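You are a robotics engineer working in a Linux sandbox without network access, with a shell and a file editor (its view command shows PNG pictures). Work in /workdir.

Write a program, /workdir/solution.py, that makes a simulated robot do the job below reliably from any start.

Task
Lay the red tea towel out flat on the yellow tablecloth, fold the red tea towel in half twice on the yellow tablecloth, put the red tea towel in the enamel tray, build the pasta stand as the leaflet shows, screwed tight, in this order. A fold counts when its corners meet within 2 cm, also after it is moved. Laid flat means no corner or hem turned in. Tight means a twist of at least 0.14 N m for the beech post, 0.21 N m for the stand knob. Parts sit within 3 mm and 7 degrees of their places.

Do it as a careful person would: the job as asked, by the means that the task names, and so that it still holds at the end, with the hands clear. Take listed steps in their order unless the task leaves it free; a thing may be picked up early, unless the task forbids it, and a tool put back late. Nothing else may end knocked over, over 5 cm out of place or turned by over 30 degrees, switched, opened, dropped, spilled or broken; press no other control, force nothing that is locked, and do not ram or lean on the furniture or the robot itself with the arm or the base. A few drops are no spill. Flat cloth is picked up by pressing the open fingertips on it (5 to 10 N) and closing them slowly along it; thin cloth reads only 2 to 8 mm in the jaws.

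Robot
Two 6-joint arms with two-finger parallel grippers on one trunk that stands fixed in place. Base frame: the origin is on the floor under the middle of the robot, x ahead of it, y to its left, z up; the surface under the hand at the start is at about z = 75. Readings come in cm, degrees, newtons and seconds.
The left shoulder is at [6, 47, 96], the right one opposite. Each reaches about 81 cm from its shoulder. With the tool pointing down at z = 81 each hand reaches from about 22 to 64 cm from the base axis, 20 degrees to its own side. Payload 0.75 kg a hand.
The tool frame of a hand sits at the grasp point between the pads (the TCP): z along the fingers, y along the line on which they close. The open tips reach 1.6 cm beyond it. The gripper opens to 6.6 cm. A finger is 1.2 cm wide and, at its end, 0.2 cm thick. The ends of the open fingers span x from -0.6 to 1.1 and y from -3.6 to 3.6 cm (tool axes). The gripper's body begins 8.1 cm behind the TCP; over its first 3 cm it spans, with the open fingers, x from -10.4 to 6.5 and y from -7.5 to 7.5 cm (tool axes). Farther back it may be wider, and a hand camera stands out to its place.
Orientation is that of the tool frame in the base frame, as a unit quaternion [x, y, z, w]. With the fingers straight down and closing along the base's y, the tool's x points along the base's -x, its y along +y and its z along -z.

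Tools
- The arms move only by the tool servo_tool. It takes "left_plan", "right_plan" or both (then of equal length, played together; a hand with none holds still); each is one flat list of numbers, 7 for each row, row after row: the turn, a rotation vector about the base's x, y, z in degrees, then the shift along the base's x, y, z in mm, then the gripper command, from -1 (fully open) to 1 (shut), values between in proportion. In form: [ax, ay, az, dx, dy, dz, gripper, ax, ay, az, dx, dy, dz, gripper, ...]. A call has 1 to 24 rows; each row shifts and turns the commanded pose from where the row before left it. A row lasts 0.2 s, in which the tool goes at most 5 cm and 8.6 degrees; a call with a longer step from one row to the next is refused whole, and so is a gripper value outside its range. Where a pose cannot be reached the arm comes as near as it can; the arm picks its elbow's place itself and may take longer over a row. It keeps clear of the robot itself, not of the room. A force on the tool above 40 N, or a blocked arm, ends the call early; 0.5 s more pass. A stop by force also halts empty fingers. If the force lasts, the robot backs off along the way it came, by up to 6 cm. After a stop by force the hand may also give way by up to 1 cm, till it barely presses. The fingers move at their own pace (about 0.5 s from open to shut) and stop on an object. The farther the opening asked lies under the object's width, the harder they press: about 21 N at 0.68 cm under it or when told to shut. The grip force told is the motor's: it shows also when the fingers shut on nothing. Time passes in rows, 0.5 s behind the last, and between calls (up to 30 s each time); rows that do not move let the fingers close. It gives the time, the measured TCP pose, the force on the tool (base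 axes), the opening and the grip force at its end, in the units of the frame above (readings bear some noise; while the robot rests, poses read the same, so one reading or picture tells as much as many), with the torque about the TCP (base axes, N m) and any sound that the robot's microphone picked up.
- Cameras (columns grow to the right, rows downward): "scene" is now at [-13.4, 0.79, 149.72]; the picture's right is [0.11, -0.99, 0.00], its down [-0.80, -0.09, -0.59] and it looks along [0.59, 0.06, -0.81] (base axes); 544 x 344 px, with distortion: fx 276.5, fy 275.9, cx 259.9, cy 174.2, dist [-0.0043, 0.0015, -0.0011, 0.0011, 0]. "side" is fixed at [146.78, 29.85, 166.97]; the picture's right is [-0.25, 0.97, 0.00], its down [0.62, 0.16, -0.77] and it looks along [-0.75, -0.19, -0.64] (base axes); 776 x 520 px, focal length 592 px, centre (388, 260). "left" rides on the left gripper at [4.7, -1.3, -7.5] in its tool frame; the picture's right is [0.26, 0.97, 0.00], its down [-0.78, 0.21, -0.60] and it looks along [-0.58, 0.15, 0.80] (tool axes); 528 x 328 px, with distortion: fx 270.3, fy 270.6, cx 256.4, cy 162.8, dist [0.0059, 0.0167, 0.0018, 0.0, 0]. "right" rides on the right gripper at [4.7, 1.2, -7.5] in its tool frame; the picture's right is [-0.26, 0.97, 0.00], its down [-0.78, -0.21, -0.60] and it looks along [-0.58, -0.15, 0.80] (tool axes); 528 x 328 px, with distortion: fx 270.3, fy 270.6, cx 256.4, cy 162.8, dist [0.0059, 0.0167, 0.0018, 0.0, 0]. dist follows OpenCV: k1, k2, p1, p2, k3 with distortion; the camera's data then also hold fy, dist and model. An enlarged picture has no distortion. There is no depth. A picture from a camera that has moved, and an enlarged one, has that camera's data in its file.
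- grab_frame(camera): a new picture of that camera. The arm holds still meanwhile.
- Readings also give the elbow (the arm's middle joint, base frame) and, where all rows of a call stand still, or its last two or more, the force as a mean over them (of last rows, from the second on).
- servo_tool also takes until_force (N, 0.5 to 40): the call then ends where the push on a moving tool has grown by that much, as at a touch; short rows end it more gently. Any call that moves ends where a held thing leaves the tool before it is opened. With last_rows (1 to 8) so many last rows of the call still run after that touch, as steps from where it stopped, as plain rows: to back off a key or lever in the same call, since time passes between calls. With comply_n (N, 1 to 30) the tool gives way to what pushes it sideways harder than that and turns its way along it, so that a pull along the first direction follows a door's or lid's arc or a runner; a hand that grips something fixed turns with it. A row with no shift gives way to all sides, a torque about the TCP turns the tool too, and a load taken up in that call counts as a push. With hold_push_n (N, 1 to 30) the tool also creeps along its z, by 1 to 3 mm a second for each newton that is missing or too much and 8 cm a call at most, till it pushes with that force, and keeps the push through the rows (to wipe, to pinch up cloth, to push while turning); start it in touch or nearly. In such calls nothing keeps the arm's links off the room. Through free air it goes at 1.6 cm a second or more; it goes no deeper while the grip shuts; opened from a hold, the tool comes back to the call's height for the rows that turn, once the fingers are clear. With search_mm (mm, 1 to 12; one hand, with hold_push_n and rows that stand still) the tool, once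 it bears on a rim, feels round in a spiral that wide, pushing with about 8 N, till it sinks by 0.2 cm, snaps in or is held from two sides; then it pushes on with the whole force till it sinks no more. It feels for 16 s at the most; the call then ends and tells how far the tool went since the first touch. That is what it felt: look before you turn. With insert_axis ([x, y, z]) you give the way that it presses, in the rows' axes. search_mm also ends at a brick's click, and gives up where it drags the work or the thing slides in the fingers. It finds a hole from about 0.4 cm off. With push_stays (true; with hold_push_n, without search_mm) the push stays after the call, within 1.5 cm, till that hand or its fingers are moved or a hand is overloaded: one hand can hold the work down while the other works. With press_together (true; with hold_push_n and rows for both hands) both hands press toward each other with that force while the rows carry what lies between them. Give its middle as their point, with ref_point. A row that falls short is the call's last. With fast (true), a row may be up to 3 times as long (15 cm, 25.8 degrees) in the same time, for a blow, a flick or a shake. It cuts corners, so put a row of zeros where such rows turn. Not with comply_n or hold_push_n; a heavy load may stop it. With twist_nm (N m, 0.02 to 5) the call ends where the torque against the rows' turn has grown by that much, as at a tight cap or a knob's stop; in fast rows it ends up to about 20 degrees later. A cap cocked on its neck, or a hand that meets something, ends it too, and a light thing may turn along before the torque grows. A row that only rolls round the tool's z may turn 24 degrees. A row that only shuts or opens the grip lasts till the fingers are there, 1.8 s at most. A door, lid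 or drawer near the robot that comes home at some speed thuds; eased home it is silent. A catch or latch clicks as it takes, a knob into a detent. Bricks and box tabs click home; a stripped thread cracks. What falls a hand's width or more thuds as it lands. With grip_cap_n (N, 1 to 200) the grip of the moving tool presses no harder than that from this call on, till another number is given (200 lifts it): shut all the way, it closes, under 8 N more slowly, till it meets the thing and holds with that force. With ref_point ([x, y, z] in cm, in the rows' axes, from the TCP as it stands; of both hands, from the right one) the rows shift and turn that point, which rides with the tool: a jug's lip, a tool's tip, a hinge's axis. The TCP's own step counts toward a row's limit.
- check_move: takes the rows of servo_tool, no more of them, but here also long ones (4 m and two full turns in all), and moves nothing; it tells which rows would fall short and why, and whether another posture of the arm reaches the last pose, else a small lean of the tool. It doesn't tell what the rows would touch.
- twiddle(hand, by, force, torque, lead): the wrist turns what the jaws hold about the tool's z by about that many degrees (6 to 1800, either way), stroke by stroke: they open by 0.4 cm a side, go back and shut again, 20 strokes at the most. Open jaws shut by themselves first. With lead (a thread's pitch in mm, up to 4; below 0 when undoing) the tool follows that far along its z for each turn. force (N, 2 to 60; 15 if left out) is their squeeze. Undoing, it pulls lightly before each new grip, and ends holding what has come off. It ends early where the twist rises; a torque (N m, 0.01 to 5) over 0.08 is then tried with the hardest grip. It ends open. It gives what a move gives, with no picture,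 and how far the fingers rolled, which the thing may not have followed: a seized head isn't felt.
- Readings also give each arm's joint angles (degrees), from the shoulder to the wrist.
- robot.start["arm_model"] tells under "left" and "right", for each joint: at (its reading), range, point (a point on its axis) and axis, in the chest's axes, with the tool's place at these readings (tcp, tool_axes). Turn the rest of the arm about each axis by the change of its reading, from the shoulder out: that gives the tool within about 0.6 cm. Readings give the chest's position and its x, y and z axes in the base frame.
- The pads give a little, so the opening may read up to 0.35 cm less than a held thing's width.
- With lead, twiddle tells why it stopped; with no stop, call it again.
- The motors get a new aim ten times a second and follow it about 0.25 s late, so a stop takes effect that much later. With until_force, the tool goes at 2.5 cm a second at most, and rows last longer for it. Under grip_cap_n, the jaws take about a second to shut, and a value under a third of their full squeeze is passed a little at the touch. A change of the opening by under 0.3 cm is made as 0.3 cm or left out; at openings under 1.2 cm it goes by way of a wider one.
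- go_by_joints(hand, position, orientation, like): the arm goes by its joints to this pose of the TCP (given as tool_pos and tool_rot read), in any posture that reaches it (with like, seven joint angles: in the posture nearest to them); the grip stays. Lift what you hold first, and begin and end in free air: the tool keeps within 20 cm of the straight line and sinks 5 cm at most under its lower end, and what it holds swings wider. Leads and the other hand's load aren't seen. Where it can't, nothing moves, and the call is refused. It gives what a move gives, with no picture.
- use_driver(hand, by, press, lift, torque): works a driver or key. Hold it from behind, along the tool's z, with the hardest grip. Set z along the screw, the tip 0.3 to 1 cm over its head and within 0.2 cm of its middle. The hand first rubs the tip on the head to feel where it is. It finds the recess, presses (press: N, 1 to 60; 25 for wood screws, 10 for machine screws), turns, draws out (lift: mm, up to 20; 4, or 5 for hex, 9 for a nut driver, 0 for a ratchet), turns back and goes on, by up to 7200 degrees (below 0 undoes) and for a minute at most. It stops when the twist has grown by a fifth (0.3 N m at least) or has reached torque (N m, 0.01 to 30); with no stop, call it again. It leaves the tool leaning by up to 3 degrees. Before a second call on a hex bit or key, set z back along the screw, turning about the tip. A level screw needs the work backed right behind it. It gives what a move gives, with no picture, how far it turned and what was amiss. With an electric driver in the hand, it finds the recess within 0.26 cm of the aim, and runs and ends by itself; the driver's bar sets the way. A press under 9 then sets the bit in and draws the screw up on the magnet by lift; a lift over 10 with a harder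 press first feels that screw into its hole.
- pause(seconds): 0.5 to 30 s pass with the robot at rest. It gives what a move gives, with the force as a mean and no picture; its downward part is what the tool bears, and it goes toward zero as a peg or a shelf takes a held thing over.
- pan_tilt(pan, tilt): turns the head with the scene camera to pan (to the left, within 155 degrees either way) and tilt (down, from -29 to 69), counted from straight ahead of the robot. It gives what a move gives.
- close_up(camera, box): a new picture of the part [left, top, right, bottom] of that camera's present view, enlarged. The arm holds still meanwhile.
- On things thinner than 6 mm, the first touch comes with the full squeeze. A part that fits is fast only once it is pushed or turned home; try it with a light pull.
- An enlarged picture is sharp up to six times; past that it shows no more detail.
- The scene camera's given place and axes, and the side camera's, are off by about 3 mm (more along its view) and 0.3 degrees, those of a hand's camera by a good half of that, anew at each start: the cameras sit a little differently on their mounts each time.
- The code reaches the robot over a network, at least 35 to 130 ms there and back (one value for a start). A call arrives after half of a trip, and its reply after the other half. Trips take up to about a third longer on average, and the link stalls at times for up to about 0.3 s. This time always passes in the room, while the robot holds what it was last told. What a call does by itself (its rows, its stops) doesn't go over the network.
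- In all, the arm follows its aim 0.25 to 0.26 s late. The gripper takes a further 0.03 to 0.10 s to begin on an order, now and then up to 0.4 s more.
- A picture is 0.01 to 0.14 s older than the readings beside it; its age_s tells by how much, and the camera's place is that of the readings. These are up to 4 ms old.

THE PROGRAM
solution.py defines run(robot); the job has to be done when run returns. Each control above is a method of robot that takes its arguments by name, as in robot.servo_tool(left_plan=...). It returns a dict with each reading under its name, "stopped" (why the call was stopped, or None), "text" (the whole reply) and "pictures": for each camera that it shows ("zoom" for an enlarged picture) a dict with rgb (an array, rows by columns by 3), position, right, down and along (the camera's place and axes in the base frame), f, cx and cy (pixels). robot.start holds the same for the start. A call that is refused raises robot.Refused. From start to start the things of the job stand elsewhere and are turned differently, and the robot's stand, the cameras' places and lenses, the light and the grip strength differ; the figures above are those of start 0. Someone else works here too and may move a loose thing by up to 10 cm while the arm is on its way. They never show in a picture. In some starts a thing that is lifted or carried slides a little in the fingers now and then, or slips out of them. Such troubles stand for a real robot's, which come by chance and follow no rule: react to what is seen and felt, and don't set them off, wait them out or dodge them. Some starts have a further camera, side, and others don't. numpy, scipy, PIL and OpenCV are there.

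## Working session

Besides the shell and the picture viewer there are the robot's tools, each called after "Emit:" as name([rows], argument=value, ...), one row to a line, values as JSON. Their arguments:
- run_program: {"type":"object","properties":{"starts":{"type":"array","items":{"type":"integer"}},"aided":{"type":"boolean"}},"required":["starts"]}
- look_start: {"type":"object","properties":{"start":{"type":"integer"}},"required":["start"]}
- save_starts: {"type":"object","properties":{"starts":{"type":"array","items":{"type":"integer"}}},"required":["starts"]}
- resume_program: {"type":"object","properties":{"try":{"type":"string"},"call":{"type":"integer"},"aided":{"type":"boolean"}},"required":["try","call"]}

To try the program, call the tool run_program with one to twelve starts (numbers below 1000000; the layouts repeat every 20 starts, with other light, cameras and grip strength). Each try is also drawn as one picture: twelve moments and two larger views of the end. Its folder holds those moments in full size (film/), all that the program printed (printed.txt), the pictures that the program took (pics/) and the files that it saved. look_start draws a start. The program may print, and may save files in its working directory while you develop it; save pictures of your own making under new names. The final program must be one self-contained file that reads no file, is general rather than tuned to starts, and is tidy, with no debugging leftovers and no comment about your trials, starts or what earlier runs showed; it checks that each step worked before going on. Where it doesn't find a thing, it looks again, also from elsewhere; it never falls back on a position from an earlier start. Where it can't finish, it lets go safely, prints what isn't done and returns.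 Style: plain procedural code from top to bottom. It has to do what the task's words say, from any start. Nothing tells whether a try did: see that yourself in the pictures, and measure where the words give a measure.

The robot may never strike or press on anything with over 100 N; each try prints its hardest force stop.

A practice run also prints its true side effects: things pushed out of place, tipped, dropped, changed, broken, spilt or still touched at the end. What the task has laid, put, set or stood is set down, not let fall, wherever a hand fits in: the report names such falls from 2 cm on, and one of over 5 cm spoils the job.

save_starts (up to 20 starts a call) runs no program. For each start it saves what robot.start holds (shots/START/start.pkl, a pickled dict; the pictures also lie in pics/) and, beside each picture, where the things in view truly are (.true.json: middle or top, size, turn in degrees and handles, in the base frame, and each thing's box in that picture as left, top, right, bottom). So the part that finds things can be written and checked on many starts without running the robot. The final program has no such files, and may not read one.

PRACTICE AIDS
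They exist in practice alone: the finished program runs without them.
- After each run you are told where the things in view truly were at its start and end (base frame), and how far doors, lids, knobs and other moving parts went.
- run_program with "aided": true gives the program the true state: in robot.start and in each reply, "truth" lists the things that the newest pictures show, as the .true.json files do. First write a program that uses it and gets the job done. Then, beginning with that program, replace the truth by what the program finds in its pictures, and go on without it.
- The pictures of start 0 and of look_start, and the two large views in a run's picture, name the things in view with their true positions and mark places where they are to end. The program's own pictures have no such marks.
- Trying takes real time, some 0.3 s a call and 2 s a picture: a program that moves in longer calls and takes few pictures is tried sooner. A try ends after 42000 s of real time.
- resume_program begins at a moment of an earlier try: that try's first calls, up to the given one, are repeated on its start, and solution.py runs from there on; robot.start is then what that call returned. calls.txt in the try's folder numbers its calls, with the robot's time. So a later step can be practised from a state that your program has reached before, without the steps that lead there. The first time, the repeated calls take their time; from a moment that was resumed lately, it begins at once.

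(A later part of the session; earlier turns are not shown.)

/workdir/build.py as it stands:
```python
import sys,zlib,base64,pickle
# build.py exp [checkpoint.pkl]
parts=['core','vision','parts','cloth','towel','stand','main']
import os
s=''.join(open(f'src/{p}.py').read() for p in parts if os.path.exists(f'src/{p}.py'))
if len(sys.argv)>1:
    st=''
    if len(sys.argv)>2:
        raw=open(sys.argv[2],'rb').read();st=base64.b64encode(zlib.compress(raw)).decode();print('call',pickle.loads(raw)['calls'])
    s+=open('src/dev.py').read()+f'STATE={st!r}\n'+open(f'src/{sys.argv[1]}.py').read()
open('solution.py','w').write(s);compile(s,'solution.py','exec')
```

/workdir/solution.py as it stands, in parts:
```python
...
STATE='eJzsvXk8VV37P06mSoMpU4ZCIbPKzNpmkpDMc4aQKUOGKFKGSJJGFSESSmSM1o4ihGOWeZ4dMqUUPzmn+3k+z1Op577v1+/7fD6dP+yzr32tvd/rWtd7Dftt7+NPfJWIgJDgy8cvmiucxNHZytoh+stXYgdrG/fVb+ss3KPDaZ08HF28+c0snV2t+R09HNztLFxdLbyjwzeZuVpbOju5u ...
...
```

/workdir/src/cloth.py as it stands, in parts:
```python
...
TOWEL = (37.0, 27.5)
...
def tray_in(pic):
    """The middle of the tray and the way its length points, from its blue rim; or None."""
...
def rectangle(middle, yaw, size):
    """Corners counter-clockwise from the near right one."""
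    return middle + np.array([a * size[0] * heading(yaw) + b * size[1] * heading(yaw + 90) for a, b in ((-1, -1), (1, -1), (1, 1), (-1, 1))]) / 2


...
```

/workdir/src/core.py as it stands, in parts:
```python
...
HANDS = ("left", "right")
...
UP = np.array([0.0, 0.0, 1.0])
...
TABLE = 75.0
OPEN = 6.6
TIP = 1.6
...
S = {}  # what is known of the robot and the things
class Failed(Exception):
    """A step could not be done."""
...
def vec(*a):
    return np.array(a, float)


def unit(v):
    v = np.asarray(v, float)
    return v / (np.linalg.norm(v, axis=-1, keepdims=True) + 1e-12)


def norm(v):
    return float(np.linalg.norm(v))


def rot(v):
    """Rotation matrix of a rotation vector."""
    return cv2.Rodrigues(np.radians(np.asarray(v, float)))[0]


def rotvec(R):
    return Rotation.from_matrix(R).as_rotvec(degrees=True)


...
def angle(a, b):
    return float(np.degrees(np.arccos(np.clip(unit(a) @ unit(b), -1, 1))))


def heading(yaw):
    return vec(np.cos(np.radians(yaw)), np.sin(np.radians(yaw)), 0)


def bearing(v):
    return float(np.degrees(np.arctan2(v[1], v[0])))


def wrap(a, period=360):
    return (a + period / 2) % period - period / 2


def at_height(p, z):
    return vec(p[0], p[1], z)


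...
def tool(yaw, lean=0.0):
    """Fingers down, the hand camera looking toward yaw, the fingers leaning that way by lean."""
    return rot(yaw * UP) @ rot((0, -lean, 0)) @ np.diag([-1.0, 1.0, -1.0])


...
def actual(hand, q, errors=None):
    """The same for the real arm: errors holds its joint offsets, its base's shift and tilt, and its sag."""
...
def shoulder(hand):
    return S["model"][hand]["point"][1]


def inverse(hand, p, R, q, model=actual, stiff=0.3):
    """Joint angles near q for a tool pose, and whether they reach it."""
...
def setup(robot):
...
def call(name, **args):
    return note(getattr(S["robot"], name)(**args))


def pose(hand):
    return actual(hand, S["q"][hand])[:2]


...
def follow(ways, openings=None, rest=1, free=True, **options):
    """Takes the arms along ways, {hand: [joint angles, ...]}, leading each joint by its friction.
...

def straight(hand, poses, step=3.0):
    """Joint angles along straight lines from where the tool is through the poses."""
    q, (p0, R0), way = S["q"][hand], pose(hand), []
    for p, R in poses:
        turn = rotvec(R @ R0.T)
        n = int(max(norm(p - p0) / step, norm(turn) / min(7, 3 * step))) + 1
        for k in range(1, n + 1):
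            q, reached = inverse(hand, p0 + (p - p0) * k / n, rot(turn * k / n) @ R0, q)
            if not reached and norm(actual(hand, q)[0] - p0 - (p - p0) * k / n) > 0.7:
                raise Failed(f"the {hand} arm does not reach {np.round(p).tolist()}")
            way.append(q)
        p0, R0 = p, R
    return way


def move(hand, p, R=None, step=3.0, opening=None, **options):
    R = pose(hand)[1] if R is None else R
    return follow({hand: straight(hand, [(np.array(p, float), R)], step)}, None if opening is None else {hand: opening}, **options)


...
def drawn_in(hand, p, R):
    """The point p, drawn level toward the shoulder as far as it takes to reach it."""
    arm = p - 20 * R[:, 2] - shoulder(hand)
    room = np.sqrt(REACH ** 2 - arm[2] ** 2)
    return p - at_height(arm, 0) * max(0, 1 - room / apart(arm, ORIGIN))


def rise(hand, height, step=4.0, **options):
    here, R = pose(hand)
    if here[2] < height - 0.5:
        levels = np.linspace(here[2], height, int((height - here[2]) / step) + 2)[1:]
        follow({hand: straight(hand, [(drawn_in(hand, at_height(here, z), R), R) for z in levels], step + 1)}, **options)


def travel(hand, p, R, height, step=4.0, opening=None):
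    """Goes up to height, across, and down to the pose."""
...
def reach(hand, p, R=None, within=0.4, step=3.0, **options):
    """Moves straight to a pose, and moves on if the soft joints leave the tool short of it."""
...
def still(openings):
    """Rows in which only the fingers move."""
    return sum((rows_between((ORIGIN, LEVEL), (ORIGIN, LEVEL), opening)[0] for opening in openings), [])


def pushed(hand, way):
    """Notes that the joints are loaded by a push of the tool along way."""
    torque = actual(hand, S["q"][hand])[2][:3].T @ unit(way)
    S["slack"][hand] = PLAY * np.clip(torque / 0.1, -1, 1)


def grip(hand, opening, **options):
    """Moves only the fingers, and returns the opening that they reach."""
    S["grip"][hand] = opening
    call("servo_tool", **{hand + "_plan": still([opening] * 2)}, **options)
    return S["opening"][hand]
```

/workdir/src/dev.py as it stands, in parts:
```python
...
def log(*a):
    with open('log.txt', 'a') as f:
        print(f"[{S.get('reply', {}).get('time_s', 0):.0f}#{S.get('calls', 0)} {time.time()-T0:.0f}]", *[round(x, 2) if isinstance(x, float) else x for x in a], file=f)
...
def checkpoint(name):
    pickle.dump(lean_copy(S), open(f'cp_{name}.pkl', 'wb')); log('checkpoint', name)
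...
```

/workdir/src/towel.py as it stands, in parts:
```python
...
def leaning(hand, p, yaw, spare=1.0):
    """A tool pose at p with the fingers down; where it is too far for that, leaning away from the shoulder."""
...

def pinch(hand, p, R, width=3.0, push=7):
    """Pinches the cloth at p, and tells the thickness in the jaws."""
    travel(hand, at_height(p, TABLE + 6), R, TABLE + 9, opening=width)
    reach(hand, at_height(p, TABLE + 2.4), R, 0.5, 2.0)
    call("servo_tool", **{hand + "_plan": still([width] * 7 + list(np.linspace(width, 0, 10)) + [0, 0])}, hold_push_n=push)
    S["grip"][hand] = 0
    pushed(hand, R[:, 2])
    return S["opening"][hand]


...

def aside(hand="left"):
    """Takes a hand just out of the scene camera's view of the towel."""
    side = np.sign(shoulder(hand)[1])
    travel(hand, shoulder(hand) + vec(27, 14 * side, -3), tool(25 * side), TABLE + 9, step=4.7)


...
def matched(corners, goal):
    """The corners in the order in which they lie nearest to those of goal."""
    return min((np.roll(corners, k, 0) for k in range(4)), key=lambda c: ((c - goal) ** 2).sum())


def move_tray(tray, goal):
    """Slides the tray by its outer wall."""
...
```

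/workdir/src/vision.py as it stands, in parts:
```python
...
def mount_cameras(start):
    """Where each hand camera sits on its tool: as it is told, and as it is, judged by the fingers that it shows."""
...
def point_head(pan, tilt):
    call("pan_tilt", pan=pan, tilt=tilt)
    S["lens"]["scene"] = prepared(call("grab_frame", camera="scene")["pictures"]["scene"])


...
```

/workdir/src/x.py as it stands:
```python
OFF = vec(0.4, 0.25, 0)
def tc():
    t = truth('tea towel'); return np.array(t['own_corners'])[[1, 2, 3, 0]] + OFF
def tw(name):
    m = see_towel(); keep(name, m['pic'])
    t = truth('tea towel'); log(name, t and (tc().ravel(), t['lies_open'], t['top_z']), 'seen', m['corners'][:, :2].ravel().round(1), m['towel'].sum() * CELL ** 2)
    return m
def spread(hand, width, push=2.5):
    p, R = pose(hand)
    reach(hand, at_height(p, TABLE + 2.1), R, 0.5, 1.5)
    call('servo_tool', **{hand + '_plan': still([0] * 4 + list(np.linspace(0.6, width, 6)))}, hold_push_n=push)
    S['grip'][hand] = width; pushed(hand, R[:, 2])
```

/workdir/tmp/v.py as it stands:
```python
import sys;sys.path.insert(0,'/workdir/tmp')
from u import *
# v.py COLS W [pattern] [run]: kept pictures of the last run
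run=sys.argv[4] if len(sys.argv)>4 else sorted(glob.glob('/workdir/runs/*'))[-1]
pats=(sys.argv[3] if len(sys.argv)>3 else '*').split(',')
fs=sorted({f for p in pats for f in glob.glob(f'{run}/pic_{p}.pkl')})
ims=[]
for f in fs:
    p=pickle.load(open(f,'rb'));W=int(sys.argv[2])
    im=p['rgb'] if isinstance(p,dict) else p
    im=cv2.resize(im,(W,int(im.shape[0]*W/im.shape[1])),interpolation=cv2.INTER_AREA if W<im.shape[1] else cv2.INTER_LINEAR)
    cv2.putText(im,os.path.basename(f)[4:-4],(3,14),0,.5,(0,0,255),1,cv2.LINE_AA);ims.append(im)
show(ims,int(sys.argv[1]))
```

View /workdir/tmp/m.png

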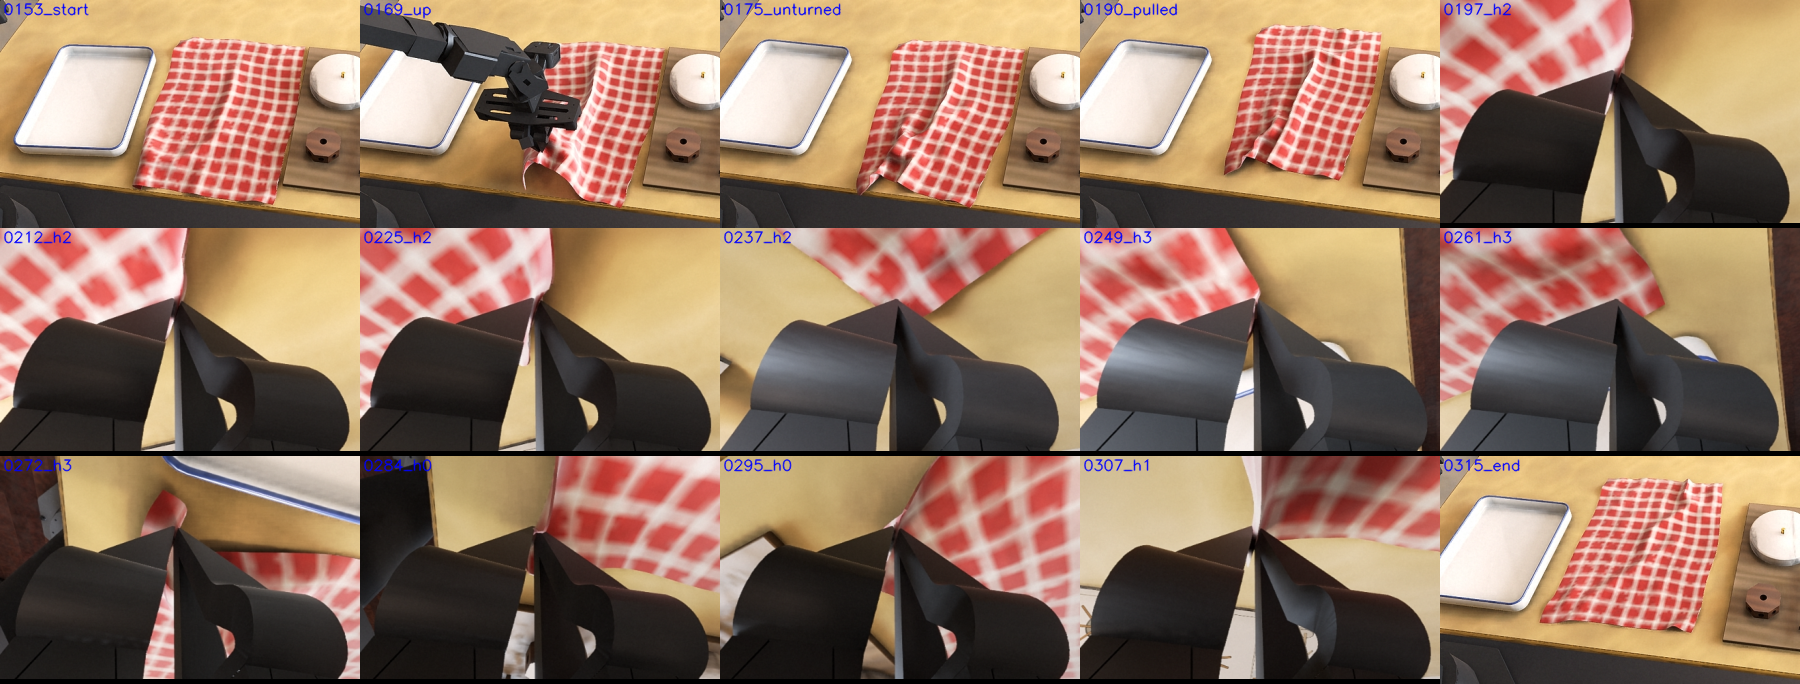

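```bash
cd /workdir
sed -i 's/^TOWEL = .*/TOWEL = (37.7, 27.7)/' src/cloth.py && python3 - <<'E'
s=open('src/core.py').read()
old=s[s.index('def straight('):s.index('def move(')]
new='''def lines(paths, step=3.0):
    """Joint angles along straight lines from where the tools are through their poses, {hand: [(p, R), ...]}, in step."""
    paths = {hand: [pose(hand), *poses] for hand, poses in paths.items()}
    ways = {hand: [S["q"][hand]] for hand in paths}
    for leg in range(1, min(map(len, paths.values()))):
        legs = {hand: (*path[leg - 1], path[leg][0] - path[leg - 1][0], rotvec(path[leg][1] @ path[leg - 1][1].T)) for hand, path in paths.items()}
        n = int(max(max(norm(by) / step, norm(turn) / min(7.5, 4 * step)) for _, _, by, turn in legs.values())) + 1
        for hand, (p, R, by, turn) in legs.items():
            for k in range(1, n + 1):
                q, reached = inverse(hand, p + by * k / n, rot(turn * k / n) @ R, ways[hand][-1])
                if not reached and norm(actual(hand, q)[0] - p - by * k / n) > 0.7:
                    raise Failed(f"the {hand} arm does not reach {np.round(p + by).tolist()}")
                ways[hand].append(q)
    return {hand: way[1:] for hand, way in ways.items()}


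def straight(hand, poses, step=3.0):
    return lines({hand: poses}, step)[hand]


'''
s=s.replace(old,new)
open('src/core.py','w').write(s)
s=open('src/towel.py').read()
old=s[s.index('def pinch('):s.index('def aside(')]
new='''def hover(hand, p, R, opening):
    """Brings the fingertips to just over the table at p."""
    travel(hand, at_height(p, TABLE + 5), R, TABLE + 8, 4.5, opening)
    reach(hand, at_height(p, TABLE + 2.4), R, 0.6, 2.0)


def press_rows(hands, rows, push, **options):
    """Plays rows, {hand: [...]}, while the fingertips press on the table."""
    call("servo_tool", **{hand + "_plan": rows[hand] for hand in hands}, hold_push_n=push, **options)
    for hand in hands:
        S["grip"][hand] = (1 - rows[hand][-1]) * OPEN / 2
        pushed(hand, pose(hand)[1][:, 2])


def pinch(hand, p, R, width=4.5, push=7):
    """Pinches the cloth at p, and tells the thickness in the jaws."""
    hover(hand, p, R, width)
    press_rows([hand], {hand: still([width] * 6 + list(np.linspace(width, 0, 9)[1:]) + [0, 0])}, push)
    return S["opening"][hand]


def spread(hand, outward, width=4.0):
    """Opens a pinch on the table so that the outer finger strokes the cloth outward."""
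    p, R = pose(hand)
    reach(hand, at_height(p, TABLE + 2.1), R, 0.6, 1.5)
    by = 10 * R[:, 1] * (R[:, 1] @ outward) * width / 2 / 5
    rows = still([0] * 3) + sum(([0, 0, 0, by[0], by[1], 0, still([o])[-1]] for o in np.linspace(0, width, 6)[1:]), [])
    press_rows([hand], {hand: rows}, 2)
    rise(hand, TABLE + 8, rest=0)


def let_go(hand, width=2.5, height=TABLE + 8):
    grip(hand, width)
    rise(hand, height, rest=0)


'''
open('src/towel.py','w').write(s.replace(old,new))
s=open('src/x.py').read()
s=s[:s.index('def spread')]+'''def inward_at(c, k): return unit(unit(c[k - 1] - c[k]) + unit(c[k - 3] - c[k]))
def drag(c, goal, k, via=(), inset=1.8):
    a, b = inward_at(c, k), inward_at(goal, k)
    p = c[k] + inset * a
    R = leaning('left', at_height(p, TABLE + 3), bearing(a) + 90)
    o = pinch('left', p, R); p = pose('left')[0]
    poses = [(p + 1.0 * UP, R)]; yaw = bearing(-R[:, 0])
    for q in [*via, at_height(goal[k] + 3.5 * b, TABLE + 2.5)]:
        poses.append((q, leaning('left', q, yaw + wrap(bearing(b) + 90 - yaw, 180))))
    follow(lines({'left': poses}, 2.0))
    log('drag', k, o, S['opening']['left'], p, pose('left')[0] - q, angle(R[:, 2], -UP), S['force']['left'])
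    spread('left', -b); aside()
def fresh(robot):
    old = pickle.loads(zlib.decompress(base64.b64decode(STATE)))
    setup(robot); mount_cameras(robot.start)
    for k in ('errors', 'mount', 'parts'): S[k] = old[k]
    follow(lines({h: [(shoulder(h) + vec(27, 12 * np.sign(shoulder(h)[1]), 3), tool(20 * np.sign(shoulder(h)[1])))] for h in HANDS}, 4.5)); point_head(8, 50)
'''
open('src/x.py','w').write(s)
E
cat src/x.py > src/e4.py; cat >> src/e4.py <<'E'
def run(robot):
    fresh(robot)
    m = tw('start'); tray = tray_in(m['pic'])
    move_tray(tray, (tray[0] + vec(0, 7, 0), 0)); checkpoint('tray')
    mid = vec(44, 27, TABLE); goal = rectangle(mid, 0, TOWEL)
    c = matched(m['corners'], goal)
    drag(c, goal, 0, [at_height(c[0] + vec(0, -2, 0), 82), at_height(goal[0] + vec(2, -4, 0), 84)])
    m = tw('nr'); c = matched(m['corners'], goal)
    p = c[0] + 3 * inward_at(c, 0); hover('right', p, leaning('right', at_height(p, 78), 60), 0)
    press_rows(['right'], {'right': still([0] * 6)}, 6, push_stays=True); log('pin', pose('right')[0], S['force']['right'])
    checkpoint('pin')
    far = at_height(p + 40.5 * heading(48), 88)
    drag(c, goal, 2, [at_height(c[2] + vec(-2, 2, 0), 84), far])
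    m = tw('fl'); c = matched(m['corners'], goal); checkpoint('fl')
    drag(c, goal, 1); m = tw('fr'); c = matched(m['corners'], goal)
    drag(c, goal, 3); m = tw('nl'); c = matched(m['corners'], goal); checkpoint('nl')
E
python3 build.py e4 runs/011_start0/cp_cal.pkl
```

```text
call 52
```

Emit:
run_program(starts=[0], aided=true)

```text
start 0: the program ran to its end; ended at 131 s after 65 calls; force stops 0; side effects: towel tray was pushed out of place; pasta towel is still touched; picture: runs/014_start0/film.png
truly, at the start (base frame, cm): red tea towel middle [46.5, 27.4, 76.0], its own corners [[29.7, 34.5, 75.1], [28.4, 21.3, 75.1], [63.8, 21.8, 75.1], [61.5, 36.3, 75.1]], 51% lying open; yellow tablecloth top [58.6, 16.1, 75.0], turned -90.0 degrees; towel tray top [39.6, 48.6, 75.4], turned -75.0 degrees; marble foot middle [50.1, 3.1, 77.6], turned -90.0 degrees; walnut hub middle [34.6, 5.1, 77.0], turned -90.0 degrees; brass washer middle [49.1, -12.9, 76.9], turned -90.0 degrees; drying rod middle [36.1, -2.4, 77.1], turned -90.0 degrees; drying rod middle [36.1, -6.2, 77.1], turned -90.0 degrees; drying rod middle [36.1, -10.0, 77.1], turned -90.0 degrees; drying rod middle [36.1, -13.8, 77.1], turned -90.0 degrees; drying rod middle [36.1, -17.6, 77.1], turned -90.0 degrees; drying rod middle [36.1, -21.4, 77.1], turned -90.0 degrees; drying rod middle [36.1, -25.2, 77.1], turned -90.0 degrees; drying rod middle [36.1, -29.0, 77.1], turned -90.0 degrees; beech post middle [55.6, -17.8, 77.7], turned 0.0 degrees; stand knob middle [49.1, -20.9, 77.4], turned -90.0 degrees
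truly, at the end (base frame, cm): red tea towel middle [43.8, 26.7, 75.1], its own corners [[24.5, 40.3, 75.1], [26.5, 13.3, 75.1], [62.3, 13.3, 75.1], [59.7, 38.5, 75.1]], 95% lying open; yellow tablecloth top [58.6, 16.1, 75.0], turned -90.0 degrees; towel tray top [39.8, 55.2, 75.4], turned -90.0 degrees; marble foot middle [50.1, 3.1, 77.6], turned -90.0 degrees; walnut hub middle [34.6, 5.1, 77.0], turned -90.0 degrees; brass washer middle [49.1, -12.9, 76.9], turned -90.0 degrees; drying rod middle [36.1, -2.4, 77.1], turned -90.0 degrees; drying rod middle [36.1, -6.2, 77.1], turned -90.0 degrees; drying rod middle [36.1, -10.0, 77.1], turned -90.0 degrees; drying rod middle [36.1, -13.8, 77.1], turned -90.0 degrees; drying rod middle [36.1, -17.6, 77.1], turned -90.0 degrees; drying rod middle [36.1, -21.4, 77.1], turned -90.0 degrees; drying rod middle [36.1, -25.2, 77.1], turned -90.0 degrees; drying rod middle [36.1, -29.0, 77.1], turned -90.0 degrees; beech post middle [55.6, -17.8, 77.7], turned 0.0 degrees; stand knob middle [49.1, -20.9, 77.4], turned -90.0 degrees
```

```bash
cd /workdir && cat $(ls -d runs/* | tail -1)/log.txt ; python3 tmp/v.py 3 500
```

```text
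[5#4 8] start (array([28.8 , 21.55, 75.1 , 64.2 , 22.05, 75.1 , 61.9 , 36.55, 75.1 , 30.1 , 34.75, 75.1 ]), 0.51, 78.5) seen [62.  36.2 31.6 37.4 29.2 21.6 65.  20.4] 532.88
[19#13 40] checkpoint tray
[34#18 91] drag 0 0.22 0.22 [30.61 22.95 76.61] [ 0.15 -0.18 -0.29] 0.0 [ 0.7 -1.9  2.3]
[44#25 126] nr (array([25.4 , 14.85, 75.1 , 59.2 , 20.55, 75.1 , 59.7 , 32.75, 75.1 , 25.6 , 30.45, 75.1 ]), 0.7, 77.9) seen [59.4 32.6 25.2 32.2 28.  12.8 60.4 17.8] 699.4
[55#30 149] pin [30.4  16.14 77.18] [ -5.42 -13.2    5.18]
[55#30 149] checkpoint pin
[74#35 261] drag 2 0.65 0.22 [58.4  30.52 76.82] [ 0.03  0.42 -0.07] 0.0 [-8.8  1.3  0.8]
[84#42 305] fl (array([26.8 , 13.45, 75.1 , 62.3 , 23.95, 75.1 , 60.4 , 38.65, 75.1 , 26.5 , 40.35, 75.1 ]), 0.81, 78.4) seen [26.8 17.6 61.8 23.8 60.2 41.4 27.  40.2] 665.76
[84#42 305] checkpoint fl
[101#47 385] drag 1 0.58 0.18 [60.61 24.7  76.89] [ 0.37  0.44 -0.04] 2.0 [ 6.5 -2.6  4. ]
[111#54 434] fr (array([27.3 , 13.45, 75.1 , 62.  , 13.05, 75.1 , 61.  , 38.45, 75.1 , 26.5 , 40.25, 75.1 ]), 0.95, 76.3) seen [26.8 18.  62.  14.6 61.6 40.4 27.2 40.2] 808.52
[122#59 487] drag 3 0.22 0.18 [28.74 38.94 76.6 ] [ 0.25 -0.04  0.37] 0.0 [ 4.5 -0.8 -4.9]
[131#65 532] nl (array([26.9 , 13.55, 75.1 , 62.7 , 13.55, 75.1 , 60.1 , 38.75, 75.1 , 24.9 , 40.55, 75.1 ]), 0.95, 76.3) seen [26.6 18.  62.2 13.6 59.6 41.2 25.4 40.4] 819.64
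[131#65 532] checkpoint nl
```

View /workdir/tmp/m.png

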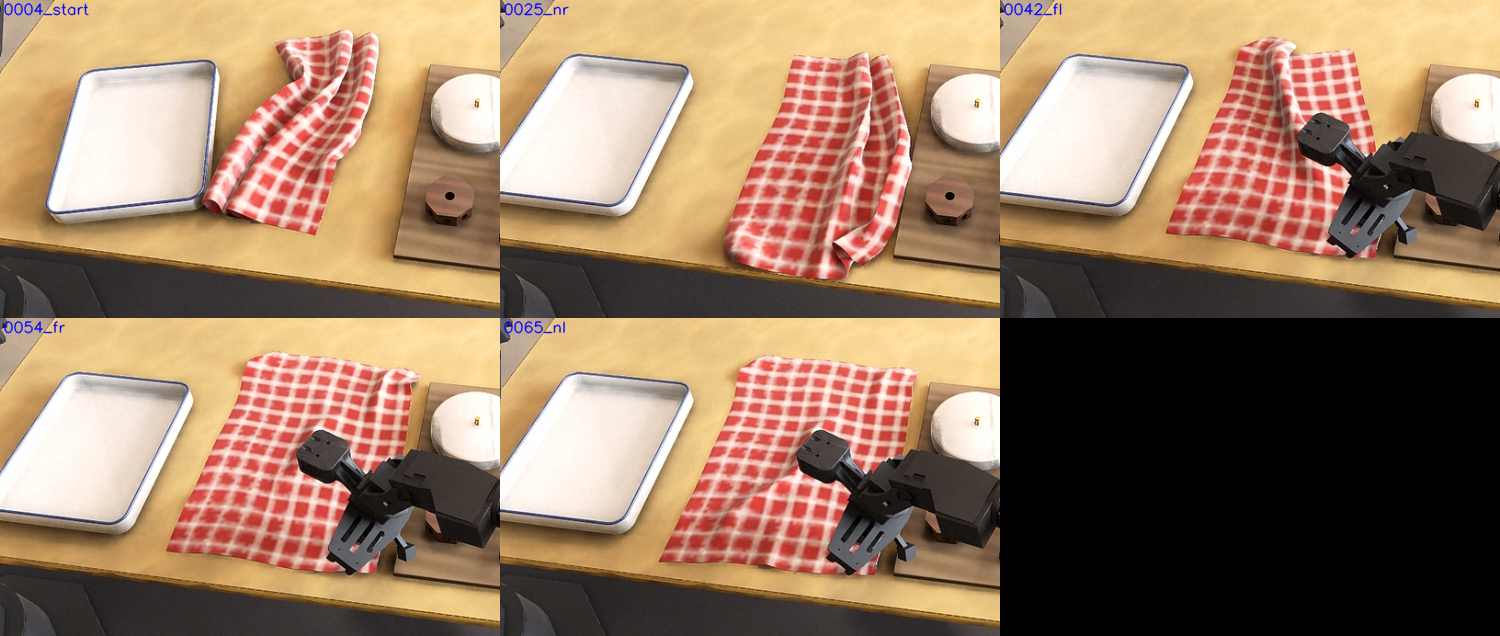

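```bash
cd /workdir
python3 - <<'E'
s=open('src/x.py').read()
old=s[s.index('def drag('):s.index('def fresh(')]
new='''def drag(c, goal, k, via=(), inset=1.8, high=2.4):
    a, b = inward_at(c, k), inward_at(goal, k)
    p = c[k] + inset * a
    R = leaning('left', at_height(p, TABLE + 3), bearing(a) + 90)
    o = pinch('left', p, R); p = pose('left')[0]
    poses = [(p + 2.0 * UP, R)]; yaw = bearing(-R[:, 0])
    for q in [*via, at_height(goal[k] + 3.6 * b, TABLE + TIP + high)]:
        poses.append((q, leaning('left', q, yaw + wrap(bearing(b) + 90 - yaw, 180))))
    follow(lines({'left': poses}, 2.5))
    log('drag', k, o, S['opening']['left'], p, pose('left')[0] - q, angle(R[:, 2], -UP), S['force']['left'])
    let_go('left', 4.5); aside()
'''
open('src/x.py','w').write(s.replace(old,new))
E
cat src/x.py > src/e5.py; cat >> src/e5.py <<'E'
def run(robot):
    fresh(robot)
    m = tw('start'); tray = tray_in(m['pic'])
    move_tray(tray, (tray[0] + vec(0, 7, 0), 0))
    mid = vec(44.2, 27.3, TABLE); goal = rectangle(mid, 0, TOWEL)
    c = matched(m['corners'], goal)
    drag(c, goal, 0)
    m = tw('nr'); c = matched(m['corners'], goal)
    p = c[0] + 3 * inward_at(c, 0); hover('right', p, leaning('right', at_height(p, 78), 60), 0)
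    press_rows(['right'], {'right': still([0] * 5)}, 5, push_stays=True); log('pin', pose('right')[0], S['force']['right'])
    far = at_height(p + 38 * heading(41), 88.5)
    drag(c, goal, 2, [at_height(c[2] + vec(-3, 0, 0), 85), far])
    rise('right', 84); aside('right')
    m = tw('fl'); c = matched(m['corners'], goal); checkpoint('fl')
    for n in range(4):
        out = np.array([(c[k] - goal[k]) @ inward_at(goal, k) for k in range(4)]); k = int(np.argmax(out)); log(out)
        if out[k] < 1.0: break
        drag(c, goal, k); m = tw(f'd{k}'); c = matched(m['corners'], goal)
    checkpoint('flat')
    u, v = unit(c[1] + c[2] - c[0] - c[3]), unit(c[2] + c[3] - c[0] - c[1])
    P = dict(right=c[0] + 1.8 * u + 1.3 * v, left=c[3] + 1.8 * u - 1.3 * v)
    Rs = {h: leaning(h, at_height(P[h], 78), bearing(v)) for h in HANDS}; Rs['left'] = tool(bearing(v))
    for h in HANDS: hover(h, P[h], Rs[h], 4.5)
    rows = still([4.5] * 6 + list(np.linspace(4.5, 0, 9)[1:]) + [0, 0])
    try: press_rows(HANDS, dict(left=rows, right=rows), 7)
    except robot.Refused as e:
        log('refused', e)
        for h in HANDS: press_rows([h], {h: rows}, 7)
    log('pinched', S['opening'], [pose(h)[0] - P[h] for h in HANDS])
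    def go(spots, step=2.5):
        follow(lines({h: [(s[h], leaning(h, s[h], bearing(v)) if h == 'right' else tool(bearing(v))) for s in spots] for h in HANDS}, step))
    go([{h: at_height(P[h] + d * u, TABLE + TIP + z) for h in HANDS} for d, z in ((0, 2), (-1.5, 10), (-2.5, 20), (-1.5, 15))])
    tw('up'); t = tc(); log([pose(h)[0] for h in HANDS], S['opening'])
    u, v = heading(bearing(t[2] - t[1]) - 90), heading(bearing(t[2] - t[1]))
    Q = dict(right=t[1] + 1.3 * v, left=t[2] - 1.3 * v)
    go([{h: at_height(Q[h] - d * u, TABLE + TIP + z) for h in HANDS} for d, z in ((14, 12.5), (8, 8), (4.05, 2.5))])
    tw('down'); log([pose(h)[0] - Q[h] for h in HANDS], S['opening'])
    call('servo_tool', left_plan=still([5, 5]), right_plan=still([5, 5])); S['grip'].update(left=5, right=5)
    follow(lines({h: [(drawn_in(h, pose(h)[0] + 7 * UP, pose(h)[1]), pose(h)[1])] for h in HANDS})); aside('right'); aside()
    m = tw('fold1'); checkpoint('fold1')
    c = matched(m['corners'], goal)
    u, v = unit(c[1] + c[2] - c[0] - c[3]), unit(c[2] + c[3] - c[0] - c[1])
    a, b = 0.42 * c[0] + 0.58 * c[1], 0.42 * c[3] + 0.58 * c[2]
    R = tool(bearing(u)); log('pinch2', pinch('left', a + 1.8 * v, R))
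    w = norm(b - a); mid = (a + b) / 2
    follow(lines({'left': [(at_height(mid + d * v, TABLE + TIP + z), R) for d, z in ((-w / 2 + 2.5, 2), (-7, 6), (-2, 9), (4, 8), (w / 2 - 4.05, 3))]}, 2))
    tw('down2'); log(S['opening']); let_go('left', 5); aside(); tw('fold2'); checkpoint('fold2')
E
python3 build.py e5 runs/011_start0/cp_cal.pkl
```

```text
call 52
```

Emit:
run_program(starts=[0], aided=true)

```text
start 0: the program crashed; ended at 202 s after 98 calls; force stops 0; side effects: towel tray was pushed out of place; pasta towel is still touched; picture: runs/015_start0/film.png
truly, at the start (base frame, cm): red tea towel middle [46.5, 27.4, 76.0], its own corners [[29.7, 34.5, 75.1], [28.4, 21.3, 75.1], [63.8, 21.8, 75.1], [61.5, 36.3, 75.1]], 51% lying open; yellow tablecloth top [58.6, 16.1, 75.0], turned -90.0 degrees; towel tray top [39.6, 48.6, 75.4], turned -75.0 degrees; marble foot middle [50.1, 3.1, 77.6], turned -90.0 degrees; walnut hub middle [34.6, 5.1, 77.0], turned -90.0 degrees; brass washer middle [49.1, -12.9, 76.9], turned -90.0 degrees; drying rod middle [36.1, -2.4, 77.1], turned -90.0 degrees; drying rod middle [36.1, -6.2, 77.1], turned -90.0 degrees; drying rod middle [36.1, -10.0, 77.1], turned -90.0 degrees; drying rod middle [36.1, -13.8, 77.1], turned -90.0 degrees; drying rod middle [36.1, -17.6, 77.1], turned -90.0 degrees; drying rod middle [36.1, -21.4, 77.1], turned -90.0 degrees; drying rod middle [36.1, -25.2, 77.1], turned -90.0 degrees; drying rod middle [36.1, -29.0, 77.1], turned -90.0 degrees; beech post middle [55.6, -17.8, 77.7], turned 0.0 degrees; stand knob middle [49.1, -20.9, 77.4], turned -90.0 degrees
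truly, at the end (base frame, cm): red tea towel middle [34.6, 29.2, 80.2], its own corners [[29.0, 41.9, 89.5], [24.7, 16.8, 88.9], [47.9, 16.1, 75.1], [47.5, 42.5, 75.1]], 56% lying open; yellow tablecloth top [58.6, 16.1, 75.0], turned -90.0 degrees; towel tray top [39.9, 55.3, 75.4], turned -90.0 degrees; marble foot middle [50.1, 3.1, 77.6], turned -90.0 degrees; walnut hub middle [34.6, 5.1, 77.0], turned -90.0 degrees; brass washer middle [49.1, -12.9, 76.9], turned -90.0 degrees; drying rod middle [36.1, -2.4, 77.1], turned -90.0 degrees; drying rod middle [36.1, -6.2, 77.1], turned -90.0 degrees; drying rod middle [36.1, -10.0, 77.1], turned -90.0 degrees; drying rod middle [36.1, -13.8, 77.1], turned -90.0 degrees; drying rod middle [36.1, -17.6, 77.1], turned -90.0 degrees; drying rod middle [36.1, -21.4, 77.1], turned -90.0 degrees; drying rod middle [36.1, -25.2, 77.1], turned -90.0 degrees; drying rod middle [36.1, -29.0, 77.1], turned -90.0 degrees; beech post middle [55.6, -17.8, 77.7], turned 0.0 degrees; stand knob middle [49.1, -20.9, 77.4], turned -90.0 degrees
Traceback (most recent call last):
  File "solution.py", line 1186, in run
    go([{h: at_height(Q[h] - d * u, TABLE + TIP + z) for h in HANDS} for d, z in ((14, 12.5), (8, 8), (4.05, 2.5))])
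    ~~^^^^^^^^^^^^^^^^^^^^^^^^^^^^^^^^^^^^^^^^^^^^^^^^^^^^^^^^^^^^^^^^^^^^^^^^^^^^^^^^^^^^^^^^^^^^^^^^^^^^^^^^^^^^^^
  File "solution.py", line 1181, in go
    follow(lines({h: [(s[h], leaning(h, s[h], bearing(v)) if h == 'right' else tool(bearing(v))) for s in spots] for h in HANDS}, step))
           ~~~~~^^^^^^^^^^^^^^^^^^^^^^^^^^^^^^^^^^^^^^^^^^^^^^^^^^^^^^^^^^^^^^^^^^^^^^^^^^^^^^^^^^^^^^^^^^^^^^^^^^^^^^^^^^^^^^^^^^^^^^^
  File "solution.py", line 233, in lines
    raise Failed(f"the {hand} arm does not reach {np.round(p + by).tolist()}")
<run_path>.Failed: the right arm does not reach [44.0, 18.0, 79.0]
```

```bash
cd /workdir && cat $(ls -d runs/* | tail -1)/log.txt ; python3 tmp/v.py 4 450
```

```text
[5#4 7] start (array([28.8 , 21.55, 75.1 , 64.2 , 22.05, 75.1 , 61.9 , 36.55, 75.1 , 30.1 , 34.75, 75.1 ]), 0.51, 78.5) seen [62.  36.2 31.4 37.4 29.2 21.6 65.  20.4] 532.76
[35#18 83] drag 0 0.47 0.22 [30.71 22.93 76.63] [ 0.3  -0.19 -0.58] 0.0 [-3.1  4.1  0.9]
[43#24 99] nr (array([26.4 , 13.95, 75.1 , 62.3 , 21.95, 75.1 , 62.8 , 34.95, 75.1 , 29.1 , 33.55, 75.1 ]), 0.66, 78.4) seen [62.6 34.8 29.2 37.  26.8 14.  63.2 19.4] 692.2
[54#29 120] pin [29.18 17.19 77.11] [ -4.78 -12.81   4.32]
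[68#34 176] drag 2 0.25 0.22 [61.74 32.88 76.86] [-0.13  0.33  0.11] 0.0 [-7.7  1.   1.5]
[86#45 218] fl (array([26.8 , 15.05, 75.1 , 63.7 , 20.65, 75.1 , 62.5 , 39.55, 75.1 , 28.6 , 33.55, 75.1 ]), 0.81, 79.2) seen [27.6 15.  63.4 20.6 60.4 40.6 28.6 37.6] 816.6
[86#45 218] checkpoint fl
[86#45 218] [2.69 4.81 2.26 4.81]
[98#50 252] drag 3 0.32 0.32 [29.9  36.16 76.69] [ 0.03 -0.22  0.4 ] 0.0 [ 4.8 -3.2 -3. ]
[103#55 261] d3 (array([23.6 , 19.45, 75.1 , 60.9 , 19.75, 75.1 , 59.4 , 43.35, 75.1 , 24.4 , 36.95, 75.2 ]), 0.85, 77.8) seen [24.2 19.4 60.6 19.8 59.  43.4 25.  41.2] 883.0
[103#55 261] [ 3.39  6.22  1.27 -0.28]
[114#60 286]   stopped: servo_tool stopped in row 13 (left hand): the held thing left the tool; the commanded pose is now the measured one
[116#61 294] drag 1 0.61 0.18 [59.4  20.98 76.94] [0.2  0.05 0.47] 6.0 [ 6.5 -4.7 -1.9]
[125#67 308] d1 (array([27.  , 16.65, 75.1 , 63.4 , 14.55, 75.1 , 64.6 , 39.65, 75.1 , 28.7 , 36.85, 75.1 ]), 0.94, 77.5) seen [64.4 39.6 29.6 40.  27.4 16.6 62.8 13.8] 960.88
[125#67 308] [3.68 0.42 0.14 3.82]
[140#72 362] drag 3 0.47 0.4 [30.79 38.4  76.63] [0.19 0.03 0.35] 0.0 [ 4.9 -0.9 -3.2]
[146#77 375] d3 (array([24.  , 18.85, 75.1 , 60.4 , 15.95, 75.1 , 60.5 , 42.15, 75.1 , 24.7 , 38.75, 76.  ]), 0.93, 77.2) seen [60.4 42.  25.6 41.8 24.6 18.8 60.2 15.8] 943.2
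[146#77 375] [ 3.25  3.68  1.27 -0.28]
[165#82 432] drag 1 0.76 0.25 [58.93 17.68 76.91] [-0.52 -0.39 -0.55] 10.0 [ 2.8 -1.2 -2.2]
[174#88 446] d1 (array([25.3 , 16.95, 75.1 , 61.9 , 13.25, 75.1 , 63.2 , 39.25, 75.1 , 27.  , 38.75, 76.  ]), 0.96, 77.1) seen [63.  39.2 28.  40.4 26.  16.8 62.4 13.8] 966.64
[174#88 446] checkpoint flat
[198#96 531] pinched {'left': 0.25, 'right': 0.58} [array([-0.04, -0.08,  1.62]), array([0.55, 2.  , 2.11])]
[202#98 552] up (array([25.1 , 17.05, 88.9 , 48.3 , 16.35, 75.1 , 47.9 , 42.75, 75.1 , 29.4 , 42.15, 89.5 ]), 0.56, 91.7) seen [47.2 26.2 49.  40.6 36.  46.6 28.  18.2] 309.16
[202#98 552] [array([28.6 , 38.76, 91.77]), array([26.46, 18.03, 90.7 ])] {'left': 0.22, 'right': 0.22}
```

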